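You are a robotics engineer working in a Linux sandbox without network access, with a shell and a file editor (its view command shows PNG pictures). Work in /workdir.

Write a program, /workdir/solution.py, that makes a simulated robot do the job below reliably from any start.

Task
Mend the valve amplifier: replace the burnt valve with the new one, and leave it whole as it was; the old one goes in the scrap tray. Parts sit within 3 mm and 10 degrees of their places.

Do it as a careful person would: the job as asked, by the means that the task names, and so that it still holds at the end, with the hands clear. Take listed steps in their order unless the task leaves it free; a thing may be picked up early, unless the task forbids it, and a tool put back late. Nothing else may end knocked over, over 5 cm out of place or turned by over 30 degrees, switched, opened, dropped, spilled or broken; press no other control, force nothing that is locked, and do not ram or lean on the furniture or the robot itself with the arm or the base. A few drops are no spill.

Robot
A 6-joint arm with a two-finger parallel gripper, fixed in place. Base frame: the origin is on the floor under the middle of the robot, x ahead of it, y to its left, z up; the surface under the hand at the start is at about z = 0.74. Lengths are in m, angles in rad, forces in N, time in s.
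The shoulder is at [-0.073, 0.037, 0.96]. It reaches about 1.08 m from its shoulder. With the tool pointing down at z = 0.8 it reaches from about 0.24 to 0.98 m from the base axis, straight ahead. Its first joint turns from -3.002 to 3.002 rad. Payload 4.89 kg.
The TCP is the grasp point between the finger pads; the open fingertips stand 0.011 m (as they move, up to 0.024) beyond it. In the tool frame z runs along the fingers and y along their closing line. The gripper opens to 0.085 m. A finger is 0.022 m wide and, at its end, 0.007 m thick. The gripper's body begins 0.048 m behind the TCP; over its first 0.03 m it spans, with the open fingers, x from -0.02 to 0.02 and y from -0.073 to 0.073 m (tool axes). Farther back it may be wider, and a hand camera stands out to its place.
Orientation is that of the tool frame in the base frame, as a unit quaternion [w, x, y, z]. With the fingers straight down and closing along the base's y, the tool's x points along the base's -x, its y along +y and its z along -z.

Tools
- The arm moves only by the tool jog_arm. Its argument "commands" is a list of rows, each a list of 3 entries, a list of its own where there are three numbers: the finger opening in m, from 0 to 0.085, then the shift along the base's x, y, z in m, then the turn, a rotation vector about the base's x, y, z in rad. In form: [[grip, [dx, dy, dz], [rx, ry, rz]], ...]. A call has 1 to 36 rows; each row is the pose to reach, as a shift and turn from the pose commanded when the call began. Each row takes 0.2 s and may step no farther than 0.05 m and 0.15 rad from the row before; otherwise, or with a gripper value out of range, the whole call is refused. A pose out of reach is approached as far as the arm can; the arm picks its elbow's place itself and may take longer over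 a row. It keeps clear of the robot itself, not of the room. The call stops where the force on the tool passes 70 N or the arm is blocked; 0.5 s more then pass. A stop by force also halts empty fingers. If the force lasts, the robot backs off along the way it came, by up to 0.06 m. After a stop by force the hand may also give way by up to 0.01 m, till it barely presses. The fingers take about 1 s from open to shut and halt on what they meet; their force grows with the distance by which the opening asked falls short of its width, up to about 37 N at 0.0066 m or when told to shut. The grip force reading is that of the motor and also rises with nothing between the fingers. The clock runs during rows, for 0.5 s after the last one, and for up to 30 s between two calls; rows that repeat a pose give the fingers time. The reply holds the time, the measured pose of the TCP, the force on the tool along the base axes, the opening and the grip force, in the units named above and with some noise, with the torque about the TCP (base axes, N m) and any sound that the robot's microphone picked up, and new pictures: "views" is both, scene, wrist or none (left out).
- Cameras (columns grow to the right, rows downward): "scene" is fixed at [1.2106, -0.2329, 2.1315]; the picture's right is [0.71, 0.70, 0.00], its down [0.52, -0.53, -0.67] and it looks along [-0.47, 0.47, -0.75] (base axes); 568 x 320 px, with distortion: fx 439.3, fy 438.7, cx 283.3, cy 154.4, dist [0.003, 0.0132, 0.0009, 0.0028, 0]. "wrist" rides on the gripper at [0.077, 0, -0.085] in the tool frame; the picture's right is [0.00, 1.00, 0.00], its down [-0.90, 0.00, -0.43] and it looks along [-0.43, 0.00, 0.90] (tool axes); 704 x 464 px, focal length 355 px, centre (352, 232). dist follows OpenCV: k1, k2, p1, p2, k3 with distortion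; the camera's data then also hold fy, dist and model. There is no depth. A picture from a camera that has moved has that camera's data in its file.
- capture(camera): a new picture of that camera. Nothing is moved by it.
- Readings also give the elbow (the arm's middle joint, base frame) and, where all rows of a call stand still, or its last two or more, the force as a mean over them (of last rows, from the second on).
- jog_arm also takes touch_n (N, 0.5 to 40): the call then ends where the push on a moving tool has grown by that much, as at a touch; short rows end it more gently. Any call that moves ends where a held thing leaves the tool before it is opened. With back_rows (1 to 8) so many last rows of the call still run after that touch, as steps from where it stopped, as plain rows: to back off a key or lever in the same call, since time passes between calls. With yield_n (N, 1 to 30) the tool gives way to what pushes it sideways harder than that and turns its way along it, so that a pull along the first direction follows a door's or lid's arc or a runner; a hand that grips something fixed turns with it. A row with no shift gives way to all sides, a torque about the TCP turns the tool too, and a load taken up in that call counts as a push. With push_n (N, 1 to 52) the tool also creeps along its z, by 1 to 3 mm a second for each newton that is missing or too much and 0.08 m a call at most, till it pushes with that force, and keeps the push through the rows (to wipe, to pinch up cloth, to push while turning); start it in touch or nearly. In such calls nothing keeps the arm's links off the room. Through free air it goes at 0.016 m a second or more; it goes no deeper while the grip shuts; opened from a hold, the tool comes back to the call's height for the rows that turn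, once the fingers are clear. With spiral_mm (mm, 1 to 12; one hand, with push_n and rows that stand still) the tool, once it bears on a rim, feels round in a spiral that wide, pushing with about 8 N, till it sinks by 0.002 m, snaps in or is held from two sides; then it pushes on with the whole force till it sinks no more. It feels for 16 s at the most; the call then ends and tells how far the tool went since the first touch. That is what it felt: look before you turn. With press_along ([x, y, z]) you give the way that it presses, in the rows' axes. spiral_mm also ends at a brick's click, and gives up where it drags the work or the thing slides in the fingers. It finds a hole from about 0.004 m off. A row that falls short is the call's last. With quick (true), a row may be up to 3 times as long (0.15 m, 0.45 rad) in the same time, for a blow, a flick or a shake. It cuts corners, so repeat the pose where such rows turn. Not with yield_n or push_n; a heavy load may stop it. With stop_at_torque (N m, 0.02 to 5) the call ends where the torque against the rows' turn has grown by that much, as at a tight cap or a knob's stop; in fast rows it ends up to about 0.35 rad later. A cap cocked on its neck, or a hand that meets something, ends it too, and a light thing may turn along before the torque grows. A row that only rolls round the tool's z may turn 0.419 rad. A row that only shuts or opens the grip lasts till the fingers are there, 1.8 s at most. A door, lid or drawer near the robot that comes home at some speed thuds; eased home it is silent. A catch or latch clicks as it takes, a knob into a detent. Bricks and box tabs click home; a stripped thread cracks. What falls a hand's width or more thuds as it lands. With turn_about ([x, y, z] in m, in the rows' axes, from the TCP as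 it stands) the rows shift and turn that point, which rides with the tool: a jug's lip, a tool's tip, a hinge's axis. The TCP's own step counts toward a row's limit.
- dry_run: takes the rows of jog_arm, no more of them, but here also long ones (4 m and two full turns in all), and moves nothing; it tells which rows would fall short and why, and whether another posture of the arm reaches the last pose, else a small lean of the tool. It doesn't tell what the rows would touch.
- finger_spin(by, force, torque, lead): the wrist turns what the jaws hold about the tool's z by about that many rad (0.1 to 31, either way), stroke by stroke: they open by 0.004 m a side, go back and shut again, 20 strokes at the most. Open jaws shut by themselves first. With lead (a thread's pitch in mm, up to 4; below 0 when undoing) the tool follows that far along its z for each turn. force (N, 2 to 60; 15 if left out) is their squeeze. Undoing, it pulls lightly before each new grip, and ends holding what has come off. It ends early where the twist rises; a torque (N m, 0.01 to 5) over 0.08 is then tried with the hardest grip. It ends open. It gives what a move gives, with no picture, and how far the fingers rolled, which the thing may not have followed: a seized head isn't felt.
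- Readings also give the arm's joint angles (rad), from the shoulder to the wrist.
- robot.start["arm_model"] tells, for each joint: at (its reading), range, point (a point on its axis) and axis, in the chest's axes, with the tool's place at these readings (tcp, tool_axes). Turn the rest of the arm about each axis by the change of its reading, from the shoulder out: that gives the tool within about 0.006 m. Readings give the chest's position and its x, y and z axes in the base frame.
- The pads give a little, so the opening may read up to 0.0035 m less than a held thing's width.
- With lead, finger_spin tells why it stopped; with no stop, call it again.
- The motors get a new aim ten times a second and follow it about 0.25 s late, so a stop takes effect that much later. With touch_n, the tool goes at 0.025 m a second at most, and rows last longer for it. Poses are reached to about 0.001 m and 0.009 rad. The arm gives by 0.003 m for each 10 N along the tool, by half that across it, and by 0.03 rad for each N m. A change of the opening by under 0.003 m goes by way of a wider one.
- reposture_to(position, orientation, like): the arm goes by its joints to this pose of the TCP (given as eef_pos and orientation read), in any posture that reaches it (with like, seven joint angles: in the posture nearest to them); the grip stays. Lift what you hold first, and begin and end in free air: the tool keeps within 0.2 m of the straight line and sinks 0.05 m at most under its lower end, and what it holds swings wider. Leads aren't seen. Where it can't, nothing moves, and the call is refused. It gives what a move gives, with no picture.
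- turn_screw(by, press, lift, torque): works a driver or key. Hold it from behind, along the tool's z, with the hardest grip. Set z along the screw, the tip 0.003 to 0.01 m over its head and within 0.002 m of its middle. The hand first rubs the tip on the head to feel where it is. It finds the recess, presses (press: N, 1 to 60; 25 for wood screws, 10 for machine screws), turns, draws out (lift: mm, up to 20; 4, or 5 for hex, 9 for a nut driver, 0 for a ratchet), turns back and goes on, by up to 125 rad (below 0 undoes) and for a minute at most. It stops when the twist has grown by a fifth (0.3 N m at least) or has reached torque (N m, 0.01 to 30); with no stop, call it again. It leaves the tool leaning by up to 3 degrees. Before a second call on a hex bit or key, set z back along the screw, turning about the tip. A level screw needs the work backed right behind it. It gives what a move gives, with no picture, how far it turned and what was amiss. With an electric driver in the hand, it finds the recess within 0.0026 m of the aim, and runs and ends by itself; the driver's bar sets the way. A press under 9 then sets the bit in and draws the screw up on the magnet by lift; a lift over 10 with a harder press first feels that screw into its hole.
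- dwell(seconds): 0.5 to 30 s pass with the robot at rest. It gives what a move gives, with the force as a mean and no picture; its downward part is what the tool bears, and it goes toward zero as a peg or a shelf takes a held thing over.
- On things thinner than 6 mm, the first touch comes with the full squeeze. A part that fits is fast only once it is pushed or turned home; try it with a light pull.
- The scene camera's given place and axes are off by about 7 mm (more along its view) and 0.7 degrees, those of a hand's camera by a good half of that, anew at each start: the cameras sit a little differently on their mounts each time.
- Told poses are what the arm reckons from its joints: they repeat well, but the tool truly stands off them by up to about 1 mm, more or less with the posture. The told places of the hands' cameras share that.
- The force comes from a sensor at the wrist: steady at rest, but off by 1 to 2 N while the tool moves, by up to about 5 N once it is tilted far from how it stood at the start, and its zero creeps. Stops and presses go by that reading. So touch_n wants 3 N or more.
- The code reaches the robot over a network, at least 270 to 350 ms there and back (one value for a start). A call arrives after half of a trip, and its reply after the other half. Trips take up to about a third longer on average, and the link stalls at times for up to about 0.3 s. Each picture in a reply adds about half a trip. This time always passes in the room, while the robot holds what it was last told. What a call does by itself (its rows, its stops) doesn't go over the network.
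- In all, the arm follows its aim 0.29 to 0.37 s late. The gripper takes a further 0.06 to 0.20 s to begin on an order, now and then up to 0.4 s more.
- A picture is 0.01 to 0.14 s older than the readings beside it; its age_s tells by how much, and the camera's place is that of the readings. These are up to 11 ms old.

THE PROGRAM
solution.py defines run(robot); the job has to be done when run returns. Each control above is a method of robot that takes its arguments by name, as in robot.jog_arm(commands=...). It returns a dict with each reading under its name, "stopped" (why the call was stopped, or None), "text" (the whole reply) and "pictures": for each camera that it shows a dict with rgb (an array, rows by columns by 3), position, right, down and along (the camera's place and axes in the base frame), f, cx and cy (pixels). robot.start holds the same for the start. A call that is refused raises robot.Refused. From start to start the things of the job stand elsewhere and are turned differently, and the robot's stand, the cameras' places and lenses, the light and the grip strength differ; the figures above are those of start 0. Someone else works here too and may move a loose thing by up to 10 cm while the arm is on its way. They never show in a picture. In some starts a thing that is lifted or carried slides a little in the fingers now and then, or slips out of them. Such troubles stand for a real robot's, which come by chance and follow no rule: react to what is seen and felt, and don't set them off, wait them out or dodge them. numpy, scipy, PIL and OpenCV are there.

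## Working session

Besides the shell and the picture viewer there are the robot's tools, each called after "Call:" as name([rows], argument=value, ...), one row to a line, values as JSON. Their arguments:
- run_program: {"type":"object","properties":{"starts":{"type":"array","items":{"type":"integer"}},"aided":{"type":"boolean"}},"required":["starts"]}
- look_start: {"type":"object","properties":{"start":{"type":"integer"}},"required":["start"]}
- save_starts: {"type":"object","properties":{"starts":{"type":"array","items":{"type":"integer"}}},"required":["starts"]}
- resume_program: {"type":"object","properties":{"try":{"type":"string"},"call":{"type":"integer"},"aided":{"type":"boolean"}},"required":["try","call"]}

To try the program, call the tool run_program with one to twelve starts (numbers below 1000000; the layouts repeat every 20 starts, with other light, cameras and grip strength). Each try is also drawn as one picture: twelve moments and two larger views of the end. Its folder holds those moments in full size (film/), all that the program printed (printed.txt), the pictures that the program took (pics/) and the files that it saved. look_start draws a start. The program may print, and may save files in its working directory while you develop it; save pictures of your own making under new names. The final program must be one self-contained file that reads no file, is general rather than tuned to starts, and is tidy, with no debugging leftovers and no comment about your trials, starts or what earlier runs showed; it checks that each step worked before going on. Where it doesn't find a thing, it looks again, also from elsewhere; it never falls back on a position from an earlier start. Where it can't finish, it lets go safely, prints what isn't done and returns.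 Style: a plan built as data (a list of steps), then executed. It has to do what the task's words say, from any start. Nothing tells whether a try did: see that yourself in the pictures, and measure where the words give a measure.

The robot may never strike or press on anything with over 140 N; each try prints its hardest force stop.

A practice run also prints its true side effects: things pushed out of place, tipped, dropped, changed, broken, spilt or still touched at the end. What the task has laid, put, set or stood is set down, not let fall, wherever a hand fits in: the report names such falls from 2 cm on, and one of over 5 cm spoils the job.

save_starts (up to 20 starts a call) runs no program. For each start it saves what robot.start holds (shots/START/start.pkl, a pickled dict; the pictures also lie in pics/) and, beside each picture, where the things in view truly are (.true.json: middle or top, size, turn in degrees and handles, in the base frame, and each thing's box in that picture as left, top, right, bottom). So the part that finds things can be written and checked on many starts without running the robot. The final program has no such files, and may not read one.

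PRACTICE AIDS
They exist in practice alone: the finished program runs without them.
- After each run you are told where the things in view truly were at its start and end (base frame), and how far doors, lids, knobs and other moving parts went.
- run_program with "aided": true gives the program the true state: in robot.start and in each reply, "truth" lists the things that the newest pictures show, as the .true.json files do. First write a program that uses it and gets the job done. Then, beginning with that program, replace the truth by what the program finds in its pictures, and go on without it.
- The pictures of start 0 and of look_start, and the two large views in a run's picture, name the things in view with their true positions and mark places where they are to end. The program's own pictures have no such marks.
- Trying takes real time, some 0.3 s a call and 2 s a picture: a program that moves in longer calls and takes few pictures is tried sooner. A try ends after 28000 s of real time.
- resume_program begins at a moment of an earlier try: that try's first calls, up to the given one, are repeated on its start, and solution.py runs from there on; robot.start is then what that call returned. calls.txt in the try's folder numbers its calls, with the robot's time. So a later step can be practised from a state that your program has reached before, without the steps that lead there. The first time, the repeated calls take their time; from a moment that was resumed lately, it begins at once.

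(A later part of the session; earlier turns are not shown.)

View /workdir/runs/014_start100/film.png

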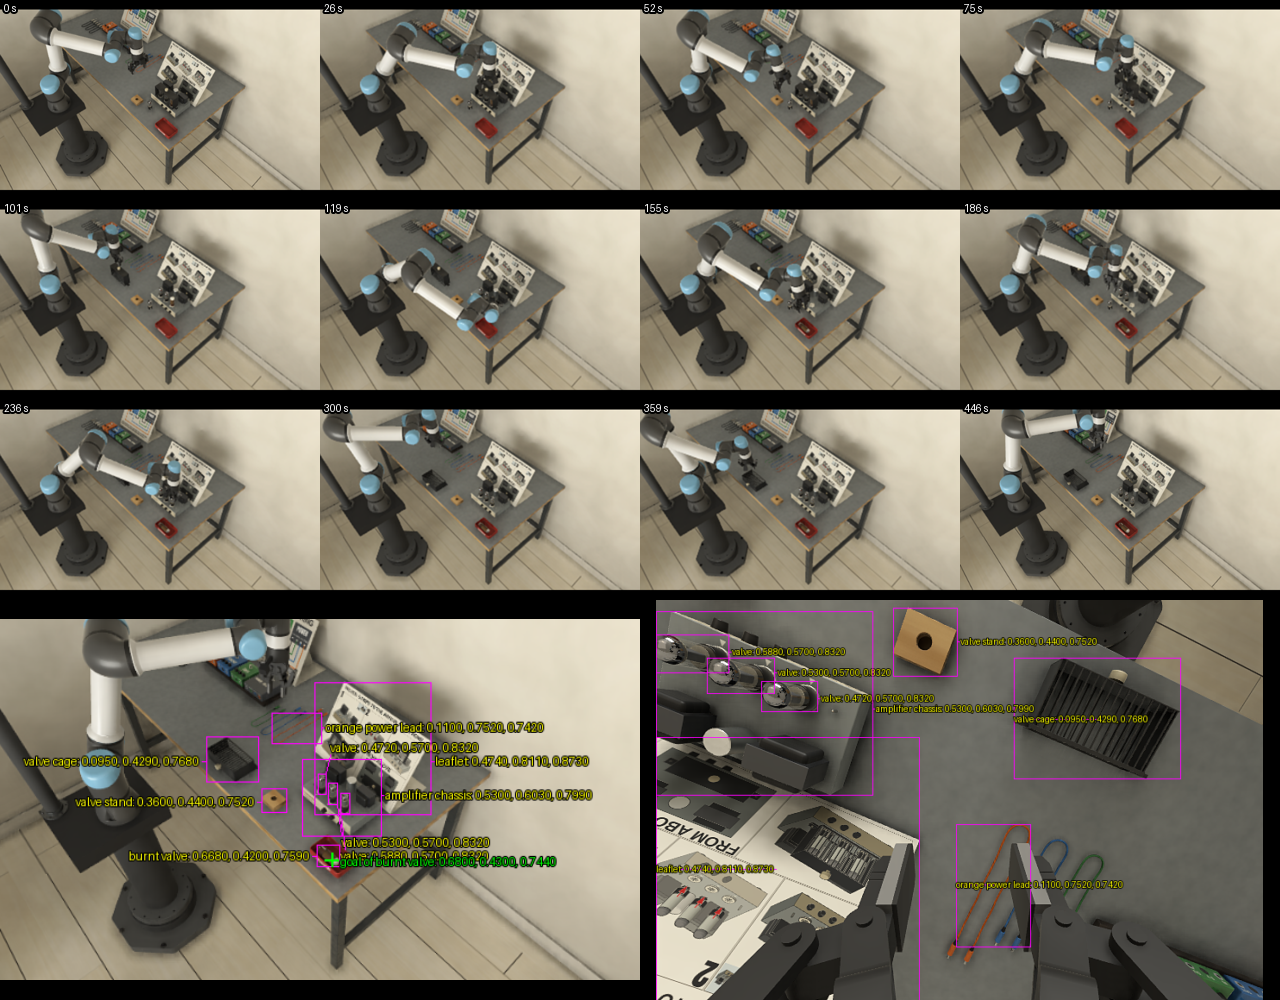

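```bash
cd /workdir && sed -n 80,345p runs/014_start118/printed.txt | cut -c1-165 | awk '/jog/{ if ($0 ~ /w 0.04[12]/ && $0 !~ /heard|thud|touch/) next } /search (leaflet|stand)|<genexpr> (caged|open)_amp/{next} /^   pic [0-9]+ $/{next} {if($0!=p)print; p=$0}'
```

```text
 > scrap_burnt_valve 45
  choose burnt valve ([503.1, 614.0, 857.8, 157.5, 57.3, 0.0], [-0.0, -15.1, 71.7, 90.0, 57.3, 0.0]) 0.1
  fit confirm burnt_valve 0.77 [488.4, 620.2, 786.1, 0.0, -0.0, 67.4] d [0.1, 0.8, 0.1, 0.0, -0.0, -0.1]
  fit confirm burnt_valve 0.74 [488.6, 620.0, 786.2, 0.0, 0.0, 67.4] d [-0.2, -0.3, 0.0, 0.0, 0.0, 0.0]
   jog 53 t 131.9 1  [502.1, 614.3, 858.3, 157.5, 57.3, -0.2] w 0.0288 40.8 F [0.11, 0.65, -1.2]  
   jog 54 t 134.3 7  [502.0, 614.5, 883.3, 157.5, 57.3, -0.2] w 0.0288 41.2 F [-0.1, 1.2, -1.8] pop 
   jog 55 t 135.6 1  [501.9, 614.3, 893.3, 157.5, 57.3, -0.2] w 0.0288 3.8 F [0.0, 1.2, -2.6]  
Setback (lay the burnt valve in the scrap tray): the part slipped out of the fingers.
 > back_off 55
 > park_cage 57
 > survey 57
  search tray 96 [([579.1, 481.2, 740.0], 0.69), ([579.0, 481.3, 740.0], 0.68)] 0.4
  fit seek cage 0.82 [-107.8, 539.9, 740.0, 0.0, -0.0, -0.1] d [0.6, 0.4, 0.0, -0.0, 0.0, -0.1]
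  fit seek burnt_valve 0.42 [490.7, 621.2, 821.2, 0.0, 0.0, 67.5] d [2.1, -1.6, 0.0, -0.0, 0.0, 0.1]
  search burnt_valve 30 [([360.5, 594.2, 740.0], 0.39), ([389.6, 594.7, 740.0], 0.35)] 0.4
  search burnt_valve 600 [([233.7, 850.5, 758.1], 0.41), ([437.5, 807.1, 757.9], 0.38)] 1.9
  search burnt_valve 8 [([372.8, 620.2, 796.0], 0.65), ([431.3, 618.5, 796.0], 0.6)] 0.2
  search burnt_valve 510 [([415.4, 637.2, 813.9], 0.56), ([414.9, 636.0, 814.0], 0.53)] 1.6
  fit <genexpr> burnt_valve 0.42 [411.1, 635.2, 813.9, -47.6, 97.5, -94.4] d [4.5, 0.0, -1.5, -0.0, -10.1, 0.0]
  fit <genexpr> burnt_valve 0.51 [414.3, 636.6, 819.1, -47.8, 107.2, -90.6] d [1.2, -5.1, -0.5, -7.6, -6.5, 0.1]
  fit seek valve 0.65 [172.5, 525.7, 740.1, -0.0, -0.0, -0.7] d [-0.1, 0.5, 0.0, -0.0, -0.0, -0.3]
 > scrap_burnt_valve 68
  choose burnt valve ([462.2, 595.9, 829.1, -37.5, -1.7, -0.0], [-0.0, -17.0, 64.0, 90.0, 90.0, 0.0]) 0.3
   jog 70 t 184.4 14  [462.3, 597.2, 892.7, -37.3, -1.6, 0.5] w 0.0432 0.5 F [-2.6, 0.8, 8.6] snap 
   jog 71 t 185.7 1  [461.5, 595.8, 881.1, -37.4, -1.6, 0.3] w 0.0441 0.1 F [-2.0, -1.7, 3.6]  
  fit confirm burnt_valve 0.26 [412.6, 634.1, 813.9, -48.3, 97.2, -94.4] d [-0.0, 0.0, 1.9, -0.0, -0.3, -0.0]
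  fit confirm burnt_valve 0.32 [412.7, 632.3, 813.8, -50.4, 95.1, -92.3] d [1.3, -0.0, 3.1, 0.0, -3.5, -0.0]
Setback (lay the burnt valve in the scrap tray): the burnt valve is no longer where it was.
 > back_off 72
 > park_cage 72
 > survey 72
  search tray 96 [([578.8, 480.9, 740.0], 0.78), ([578.7, 481.2, 740.0], 0.76)] 0.4
  fit seek cage 0.85 [-107.6, 539.7, 740.0, -0.1, -0.0, -0.2] d [0.7, 0.1, 0.0, -0.1, -0.0, -0.2]
  fit seek burnt_valve 0.47 [410.9, 635.8, 813.9, -47.7, 97.8, -95.0] d [-0.4, 0.0, -0.5, 0.0, 0.5, -0.0]
  search burnt_valve 33 [([360.2, 594.2, 740.0], 0.37), ([391.4, 594.1, 740.0], 0.36)] 0.4
  search burnt_valve 630 [([383.3, 805.1, 757.9], 0.38), ([461.4, 824.8, 758.0], 0.37)] 2.1
  search burnt_valve 10 [([431.0, 618.1, 796.0], 0.67), ([487.3, 616.9, 795.9], 0.58)] 0.2
  search burnt_valve 540 [([429.6, 657.6, 813.9], 0.53), ([353.8, 611.9, 813.9], 0.52)] 1.8
  fit <genexpr> burnt_valve 0.34 [487.7, 617.7, 795.9, 0.0, 0.0, 0.1] d [0.5, 0.7, -0.1, 0.0, 0.0, -0.0]
  fit <genexpr> burnt_valve 0.89 [489.0, 620.1, 786.6, 0.2, -0.0, -0.5] d [1.7, 3.2, -9.3, 0.2, -0.0, -0.6]
  fit seek valve 0.68 [172.6, 525.5, 740.1, -0.0, -0.0, -0.6] d [-0.0, 0.3, 0.0, -0.0, -0.0, -0.2]
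 > scrap_burnt_valve 83
  choose burnt valve ([502.9, 614.0, 858.3, 157.3, 57.3, -0.3], [-0.0, -15.1, 71.7, 90.0, 57.3, 0.0]) 0.1
  fit confirm burnt_valve 0.82 [489.2, 619.9, 786.6, 0.2, -0.1, 66.4] d [-0.1, -0.3, -0.0, 0.0, -0.0, -0.6]
  fit confirm burnt_valve 0.72 [488.2, 620.6, 786.6, 0.2, -0.1, 66.4] d [0.2, 1.2, -0.0, 0.0, -0.0, 0.0]
  fit confirm burnt_valve 0.71 [488.2, 620.6, 786.6, 0.2, -0.1, 66.4] d [0.2, 1.2, -0.0, 0.0, -0.0, 0.0]
   jog 90 t 234.8 1  [501.7, 614.1, 858.8, 156.7, 57.4, -0.4] w 0.0288 40.9 F [0.0, 0.66, -1.09]  
   jog 91 t 237.2 7  [501.5, 614.5, 883.2, 156.7, 57.4, -0.3] w 0.0288 41.0 F [0.0, 1.5, -2.4] pop 
   jog 92 t 238.6 1  [501.7, 614.5, 893.4, 156.8, 57.4, -0.5] w 0.0288 40.7 F [0.0, 1.4, -2.3]  
   jog 93 t 244.4 24  [539.1, 567.9, 893.4, 99.2, 23.7, -0.4] w 0.0288 40.8 F [-0.8, 0.2, 0.3]  
   jog 94 t 250.2 24  [588.1, 491.7, 893.4, 10.4, -27.6, -0.2] w 0.0288 41.4 F [-0.5, 1.2, -1.1]  
   jog 95 t 253.2 10  [593.2, 482.0, 892.8, -0.6, -34.4, -0.1] w 0.0288 40.6 F [-0.3, 1.4, -1.4]  
   jog 96 t 255.3 5  [593.1, 481.4, 833.5, -0.6, -34.4, -0.1] w 0.0288 40.5 F [-0.4, 1.1, -1.7]  
   pic 97 burnt valve [0.566, 0.481, 0.819] -89.0 91
  fit regauge burnt_valve 0.87 [521.1, 482.0, 817.4, -67.8, 68.9, -70.4] d [-0.2, 3.3, -0.1, 3.2, 0.1, 0.1]
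  fit confirm tray 0.73 [580.3, 479.8, 739.9, -0.0, 0.0, 180.0] d [-1.5, 1.1, -0.0, -0.0, 0.0, 0.8]
  fit confirm tray 0.73 [580.3, 479.8, 739.9, -0.1, 0.0, 180.0] d [-1.5, 1.1, -0.0, 0.0, 0.0, 0.8]
   jog 98 t 257.0 1  [595.2, 480.3, 833.2, -0.3, -37.4, -0.5] w 0.0288 40.7 F [-0.6, 1.6, -1.7]  
   jog 99 t 260.9 14 4 [595.5, 480.1, 780.6, -0.3, -37.4, -0.5] w 0.0288 40.3 F [-0.3, 1.2, -1.7]  
   jog 100 t 263.9 17 3 [595.6, 480.4, 773.2, -0.3, -37.4, -0.5] w 0.0288 41.1 F [-0.2, 1.1, -0.2]  stopped in row 11: the force on the tool
 > check_scrap 102
   pic 104 burnt valve [0.568, 0.48, 0.759] -87.0 92
  fit seek burnt_valve 0.76 [523.3, 479.8, 760.3, -70.7, 70.2, -68.2] d [0.0, -0.1, 0.9, 0.0, -0.4, -0.0]
STEP lay the burnt valve in the scrap tray True call 106
 > stand_new_valve_up 106
 > fit_new_valve 106
  fit confirm valve 0.68 [172.9, 525.2, 740.1, -0.0, -0.0, -0.6] d [0.3, -0.0, 0.0, -0.0, 0.0, -0.2]
  fit confirm valve 0.67 [172.9, 525.2, 740.1, -0.0, -0.0, -0.6] d [0.3, -0.1, 0.0, -0.0, 0.0, -0.2]
  fit read_stripe striped_valve 0.73 [173.9, 526.6, 740.3, 1.9, -0.2, -60.1] d [-0.7, 1.6, 0.2, 1.6, 0.7, 0.6]
  choose new valve ([172.9, 525.2, 819.1, 29.9, -0.0, 0.0], [0.0, 0.0, 79.0, 90.0, 0.0, 0.0]) 0.0
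  fit confirm valve 0.6 [172.9, 525.2, 740.1, 0.0, 0.0, -60.1] d [0.0, -0.0, -0.0, 0.0, 0.0, -0.0]
  fit confirm valve 0.58 [172.9, 524.9, 740.1, 0.0, 0.0, -59.9] d [0.3, -0.1, -0.0, 0.0, 0.0, 0.2]
   jog 117 t 301.1 1  [172.7, 525.2, 819.2, 29.9, -0.0, -0.1] w 0.0288 41.1 F [-0.49, 0.18, 0.76]  
   jog 118 t 303.6 7  [172.7, 525.1, 844.0, 29.9, -0.0, -0.1] w 0.0288 40.1 F [-0.8, -0.3, -0.6]  
   jog 119 t 307.0 11  [172.5, 525.3, 973.9, 29.9, -0.0, -0.1] w 0.0288 41.2 F [-0.7, 0.4, -0.6]  
   jog 120 t 312.8 24  [462.6, 619.1, 974.2, 85.2, 0.1, -0.1] w 0.0285 40.5 F [-0.6, 0.3, -0.1]  
   jog 121 t 314.9 5  [488.3, 620.2, 973.6, 89.7, -0.0, 0.0] w 0.0285 41.6 F [-1.1, 0.3, -0.6]  
   jog 122 t 316.9 5  [488.3, 620.2, 914.5, 89.7, -0.0, 0.0] w 0.0285 41.0 F [-0.7, 0.1, -0.4]  
   pic 123 valve [0.489, 0.619, 0.877] -11.0 0
  fit regauge valve 0.54 [489.8, 618.0, 834.9, -0.7, -0.2, -0.1] d [-0.1, -2.1, -0.5, -0.8, -0.4, 0.0]
  search valve 189 [([489.1, 627.3, 831.8], 0.62), ([489.1, 627.3, 831.8], 0.62)] 1.0
Setback (press the new valve home, stripe to the arrow): the new valve has shifted in the fingers.
 > back_off 123
 > park_cage 123
 > survey 123
   jog 124 t 323.0 18  [430.7, 540.2, 1119.9, 89.9, -11.5, 0.2] w 0.0285 40.7 F [-0.6, -0.1, -1.1]  
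   pic 125 valve [0.431, 0.531, 1.083] -11.0 11
   jog 126 t 328.4 19  [210.7, 540.3, 1119.7, 90.0, -11.4, 0.3] w 0.0285 41.2 F [-0.6, -0.1, -0.6]  
   pic 127 valve [0.211, 0.532, 1.083] -11.0 11
   jog 128 t 333.9 20  [-29.2, 540.9, 1119.6, 90.0, -11.5, 0.3] w 0.0285 41.1 F [-0.6, 0.1, -0.4]  
   pic 129 valve [-0.029, 0.532, 1.083] -11.0 11
  search tray 96 [([609.8, 480.4, 740.0], 0.52), ([555.8, 481.3, 740.0], 0.42)] 0.4
  fit seek cage 0.77 [-108.0, 540.0, 740.0, 0.0, -0.0, -0.2] d [0.4, 0.4, -0.0, 0.0, 0.0, -0.2]
  fit seek burnt_valve 0.9 [522.7, 480.1, 760.3, -70.5, 70.6, -68.5] d [-0.2, -0.0, 0.4, 0.0, 0.0, 0.0]
 > stand_new_valve_up 129
   jog 130 t 341.6 24  [163.7, 517.0, 975.7, -18.3, -14.9, -0.7] w 0.0285 40.8 F [-0.7, 0.4, -1.1]  
   jog 131 t 346.0 17  [263.8, 473.5, 891.3, -81.3, -17.1, -1.2] w 0.0285 40.8 F [-1.1, 0.0, 0.1]  
   pic 132 valve [0.262, 0.484, 0.852] 178.0 15
  fit regauge valve 0.51 [259.9, 489.6, 809.2, -2.4, -0.5, -179.8] d [1.4, 0.4, -0.6, 0.1, -1.6, 0.1]
  search valve 189 [([259.8, 490.1, 796.7], 0.66), ([259.8, 490.1, 796.7], 0.66)] 0.9
  fit confirm stand 0.63 [260.8, 490.4, 740.1, -0.0, 0.0, -180.0] d [-0.0, -0.4, 0.1, -0.0, 0.0, -0.1]
  fit confirm stand 0.62 [260.8, 490.3, 740.1, -0.0, 0.0, -180.0] d [0.1, -0.4, 0.1, -0.0, 0.0, -0.1]
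   jog 133 t 348.9 2  [265.4, 476.8, 890.7, -71.8, -15.2, -0.4] w 0.0285 40.9 F [-0.6, -0.2, 0.3]  
   jog 134 t 351.3 7 4 [265.9, 477.1, 865.6, -71.8, -15.2, -0.4] w 0.0285 40.7 F [-0.3, -0.1, -0.8]  
   jog 135 t 352.5 1  [266.3, 476.6, 861.7, -71.8, -15.2, -0.4] w 0.0285 40.9 F [-0.2, -0.1, -0.3]  
   jog 136 t 357.2 24 5 [266.8, 476.5, 847.1, -71.9, -15.4, -0.4] w 0.0285 41.0 F [-0.6, 0.0, 1.5]  stopped in row 19: the force on the tool
   pic 141 valve [0.268, 0.441, 0.771] -162.0 120
  fit <genexpr> valve 0.09 [263.3, 490.4, 750.1, -0.0, 0.0, -180.0] d [-2.4, -0.1, -0.0, -0.0, -0.0, -0.0]
  fit <genexpr> valve 0.12 [260.5, 490.8, 762.4, -0.2, 0.3, -180.0] d [0.3, -0.5, 12.3, -0.2, -0.1, 0.0]
Setback (press the new valve home, stripe to the arrow): the new valve has not stayed where it was put.
 > back_off 143
 > park_cage 143
 > survey 143
  search tray 96 [([609.8, 480.5, 740.0], 0.58), ([630.2, 479.9, 740.0], 0.5)] 0.4
  fit seek cage 0.87 [-107.8, 539.8, 740.0, -0.0, -0.0, -0.1] d [0.5, 0.3, 0.1, -0.0, -0.0, -0.1]
  fit seek burnt_valve 0.84 [522.6, 480.0, 760.3, -70.6, 70.5, -68.4] d [-0.2, -0.0, 0.3, 0.0, -0.1, -0.0]
  fit seek valve 0.21 [266.6, 489.6, 750.1, 0.0, -0.0, 180.0] d [-3.3, 0.8, -0.0, 0.0, 0.0, -0.0]
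  search valve 30 [([532.4, 480.4, 740.0], 0.55), ([529.7, 455.0, 740.0], 0.44)] 0.4
  search valve 1050 [([662.2, 502.6, 756.3], 0.43), ([662.2, 502.6, 756.3], 0.43)] 3.3
  search valve 9 [([366.4, 616.1, 795.9], 0.45), ([430.7, 617.6, 796.0], 0.43)] 0.2
  search valve 240 [([434.5, 637.3, 812.2], 0.35), ([372.2, 653.9, 812.3], 0.35)] 0.9
  fit <genexpr> valve 0.2 [533.0, 476.6, 740.0, 0.0, -0.0, 0.2] d [0.6, -3.8, 0.0, 0.0, -0.0, -0.0]
  fit <genexpr> valve 0.43 [544.5, 482.1, 730.9, 4.2, -7.4, 0.4] d [12.1, 1.7, -9.1, 4.2, -7.4, 0.1]
  fit <genexpr> valve 0.11 [263.4, 489.8, 750.0, 0.0, -0.0, 180.0] d [-0.1, 0.6, -0.0, 0.0, 0.0, -0.0]
  fit <genexpr> valve 0.14 [262.1, 492.6, 760.9, -1.3, 0.3, -180.0] d [1.2, -2.2, 10.8, -0.2, -0.8, 0.0]
  fit <genexpr> valve 0.26 [529.2, 453.5, 740.0, -0.0, 0.0, 0.1] d [-0.5, -1.5, -0.0, -0.0, 0.0, -0.0]
  fit <genexpr> valve 0.33 [530.0, 455.6, 754.0, 3.9, 0.5, 0.1] d [0.3, 0.6, 14.0, 3.9, 0.5, 0.0]
  fit <genexpr> valve 0.26 [518.9, 503.1, 740.0, 0.0, 0.0, 0.1] d [-2.0, -1.2, 0.0, 0.0, 0.0, 0.0]
  fit <genexpr> valve 0.26 [520.9, 504.5, 735.1, 2.3, -1.8, 0.1] d [-0.0, 0.2, -4.8, 2.3, -1.8, 0.0]
  fit <genexpr> valve 0.25 [663.2, 504.5, 756.4, -72.5, -67.5, 65.6] d [2.0, -0.1, -0.8, 0.0, -1.6, -0.0]
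  fit <genexpr> valve 0.33 [660.7, 503.9, 760.0, -71.1, -66.5, 66.6] d [1.1, -3.8, 1.5, 1.7, -1.9, 0.0]
  fit <genexpr> valve 0.26 [502.4, 681.5, 796.0, -0.0, 0.0, -0.1] d [0.7, 0.5, 0.0, -0.0, -0.0, 0.0]
  fit <genexpr> valve 0.33 [503.3, 681.2, 801.7, -0.8, -1.8, -0.2] d [1.7, 0.2, 5.7, -0.8, -1.8, -0.1]
  fit <genexpr> valve 0.28 [662.2, 457.0, 756.3, -68.3, -73.9, 71.7] d [1.3, -0.0, -0.2, -0.0, -1.5, -0.0]
  fit <genexpr> valve 0.29 [662.3, 456.6, 759.3, -70.9, -76.2, 69.6] d [0.8, -3.0, -0.5, -3.4, -1.0, -0.1]
  fit <genexpr> valve 0.27 [262.7, 458.7, 740.0, 0.0, 0.0, -0.1] d [-0.6, -1.9, -0.0, -0.0, 0.0, -0.1]
  fit <genexpr> valve 0.39 [261.4, 460.1, 748.5, -0.2, 2.6, -0.1] d [-2.0, -0.5, 8.5, -0.2, 2.6, -0.1]
  fit <genexpr> valve 0.29 [440.5, 635.7, 812.3, -48.8, -96.7, 93.7] d [-5.3, 0.0, -3.4, -0.0, 5.5, 0.0]
  fit <genexpr> valve 0.32 [440.4, 635.5, 812.7, -47.1, -95.6, 96.2] d [-5.3, -0.4, -3.2, 2.1, 4.2, 0.1]
Setback (press the new valve home, stripe to the arrow): the new valve is not in sight.
 > back_off 187
```

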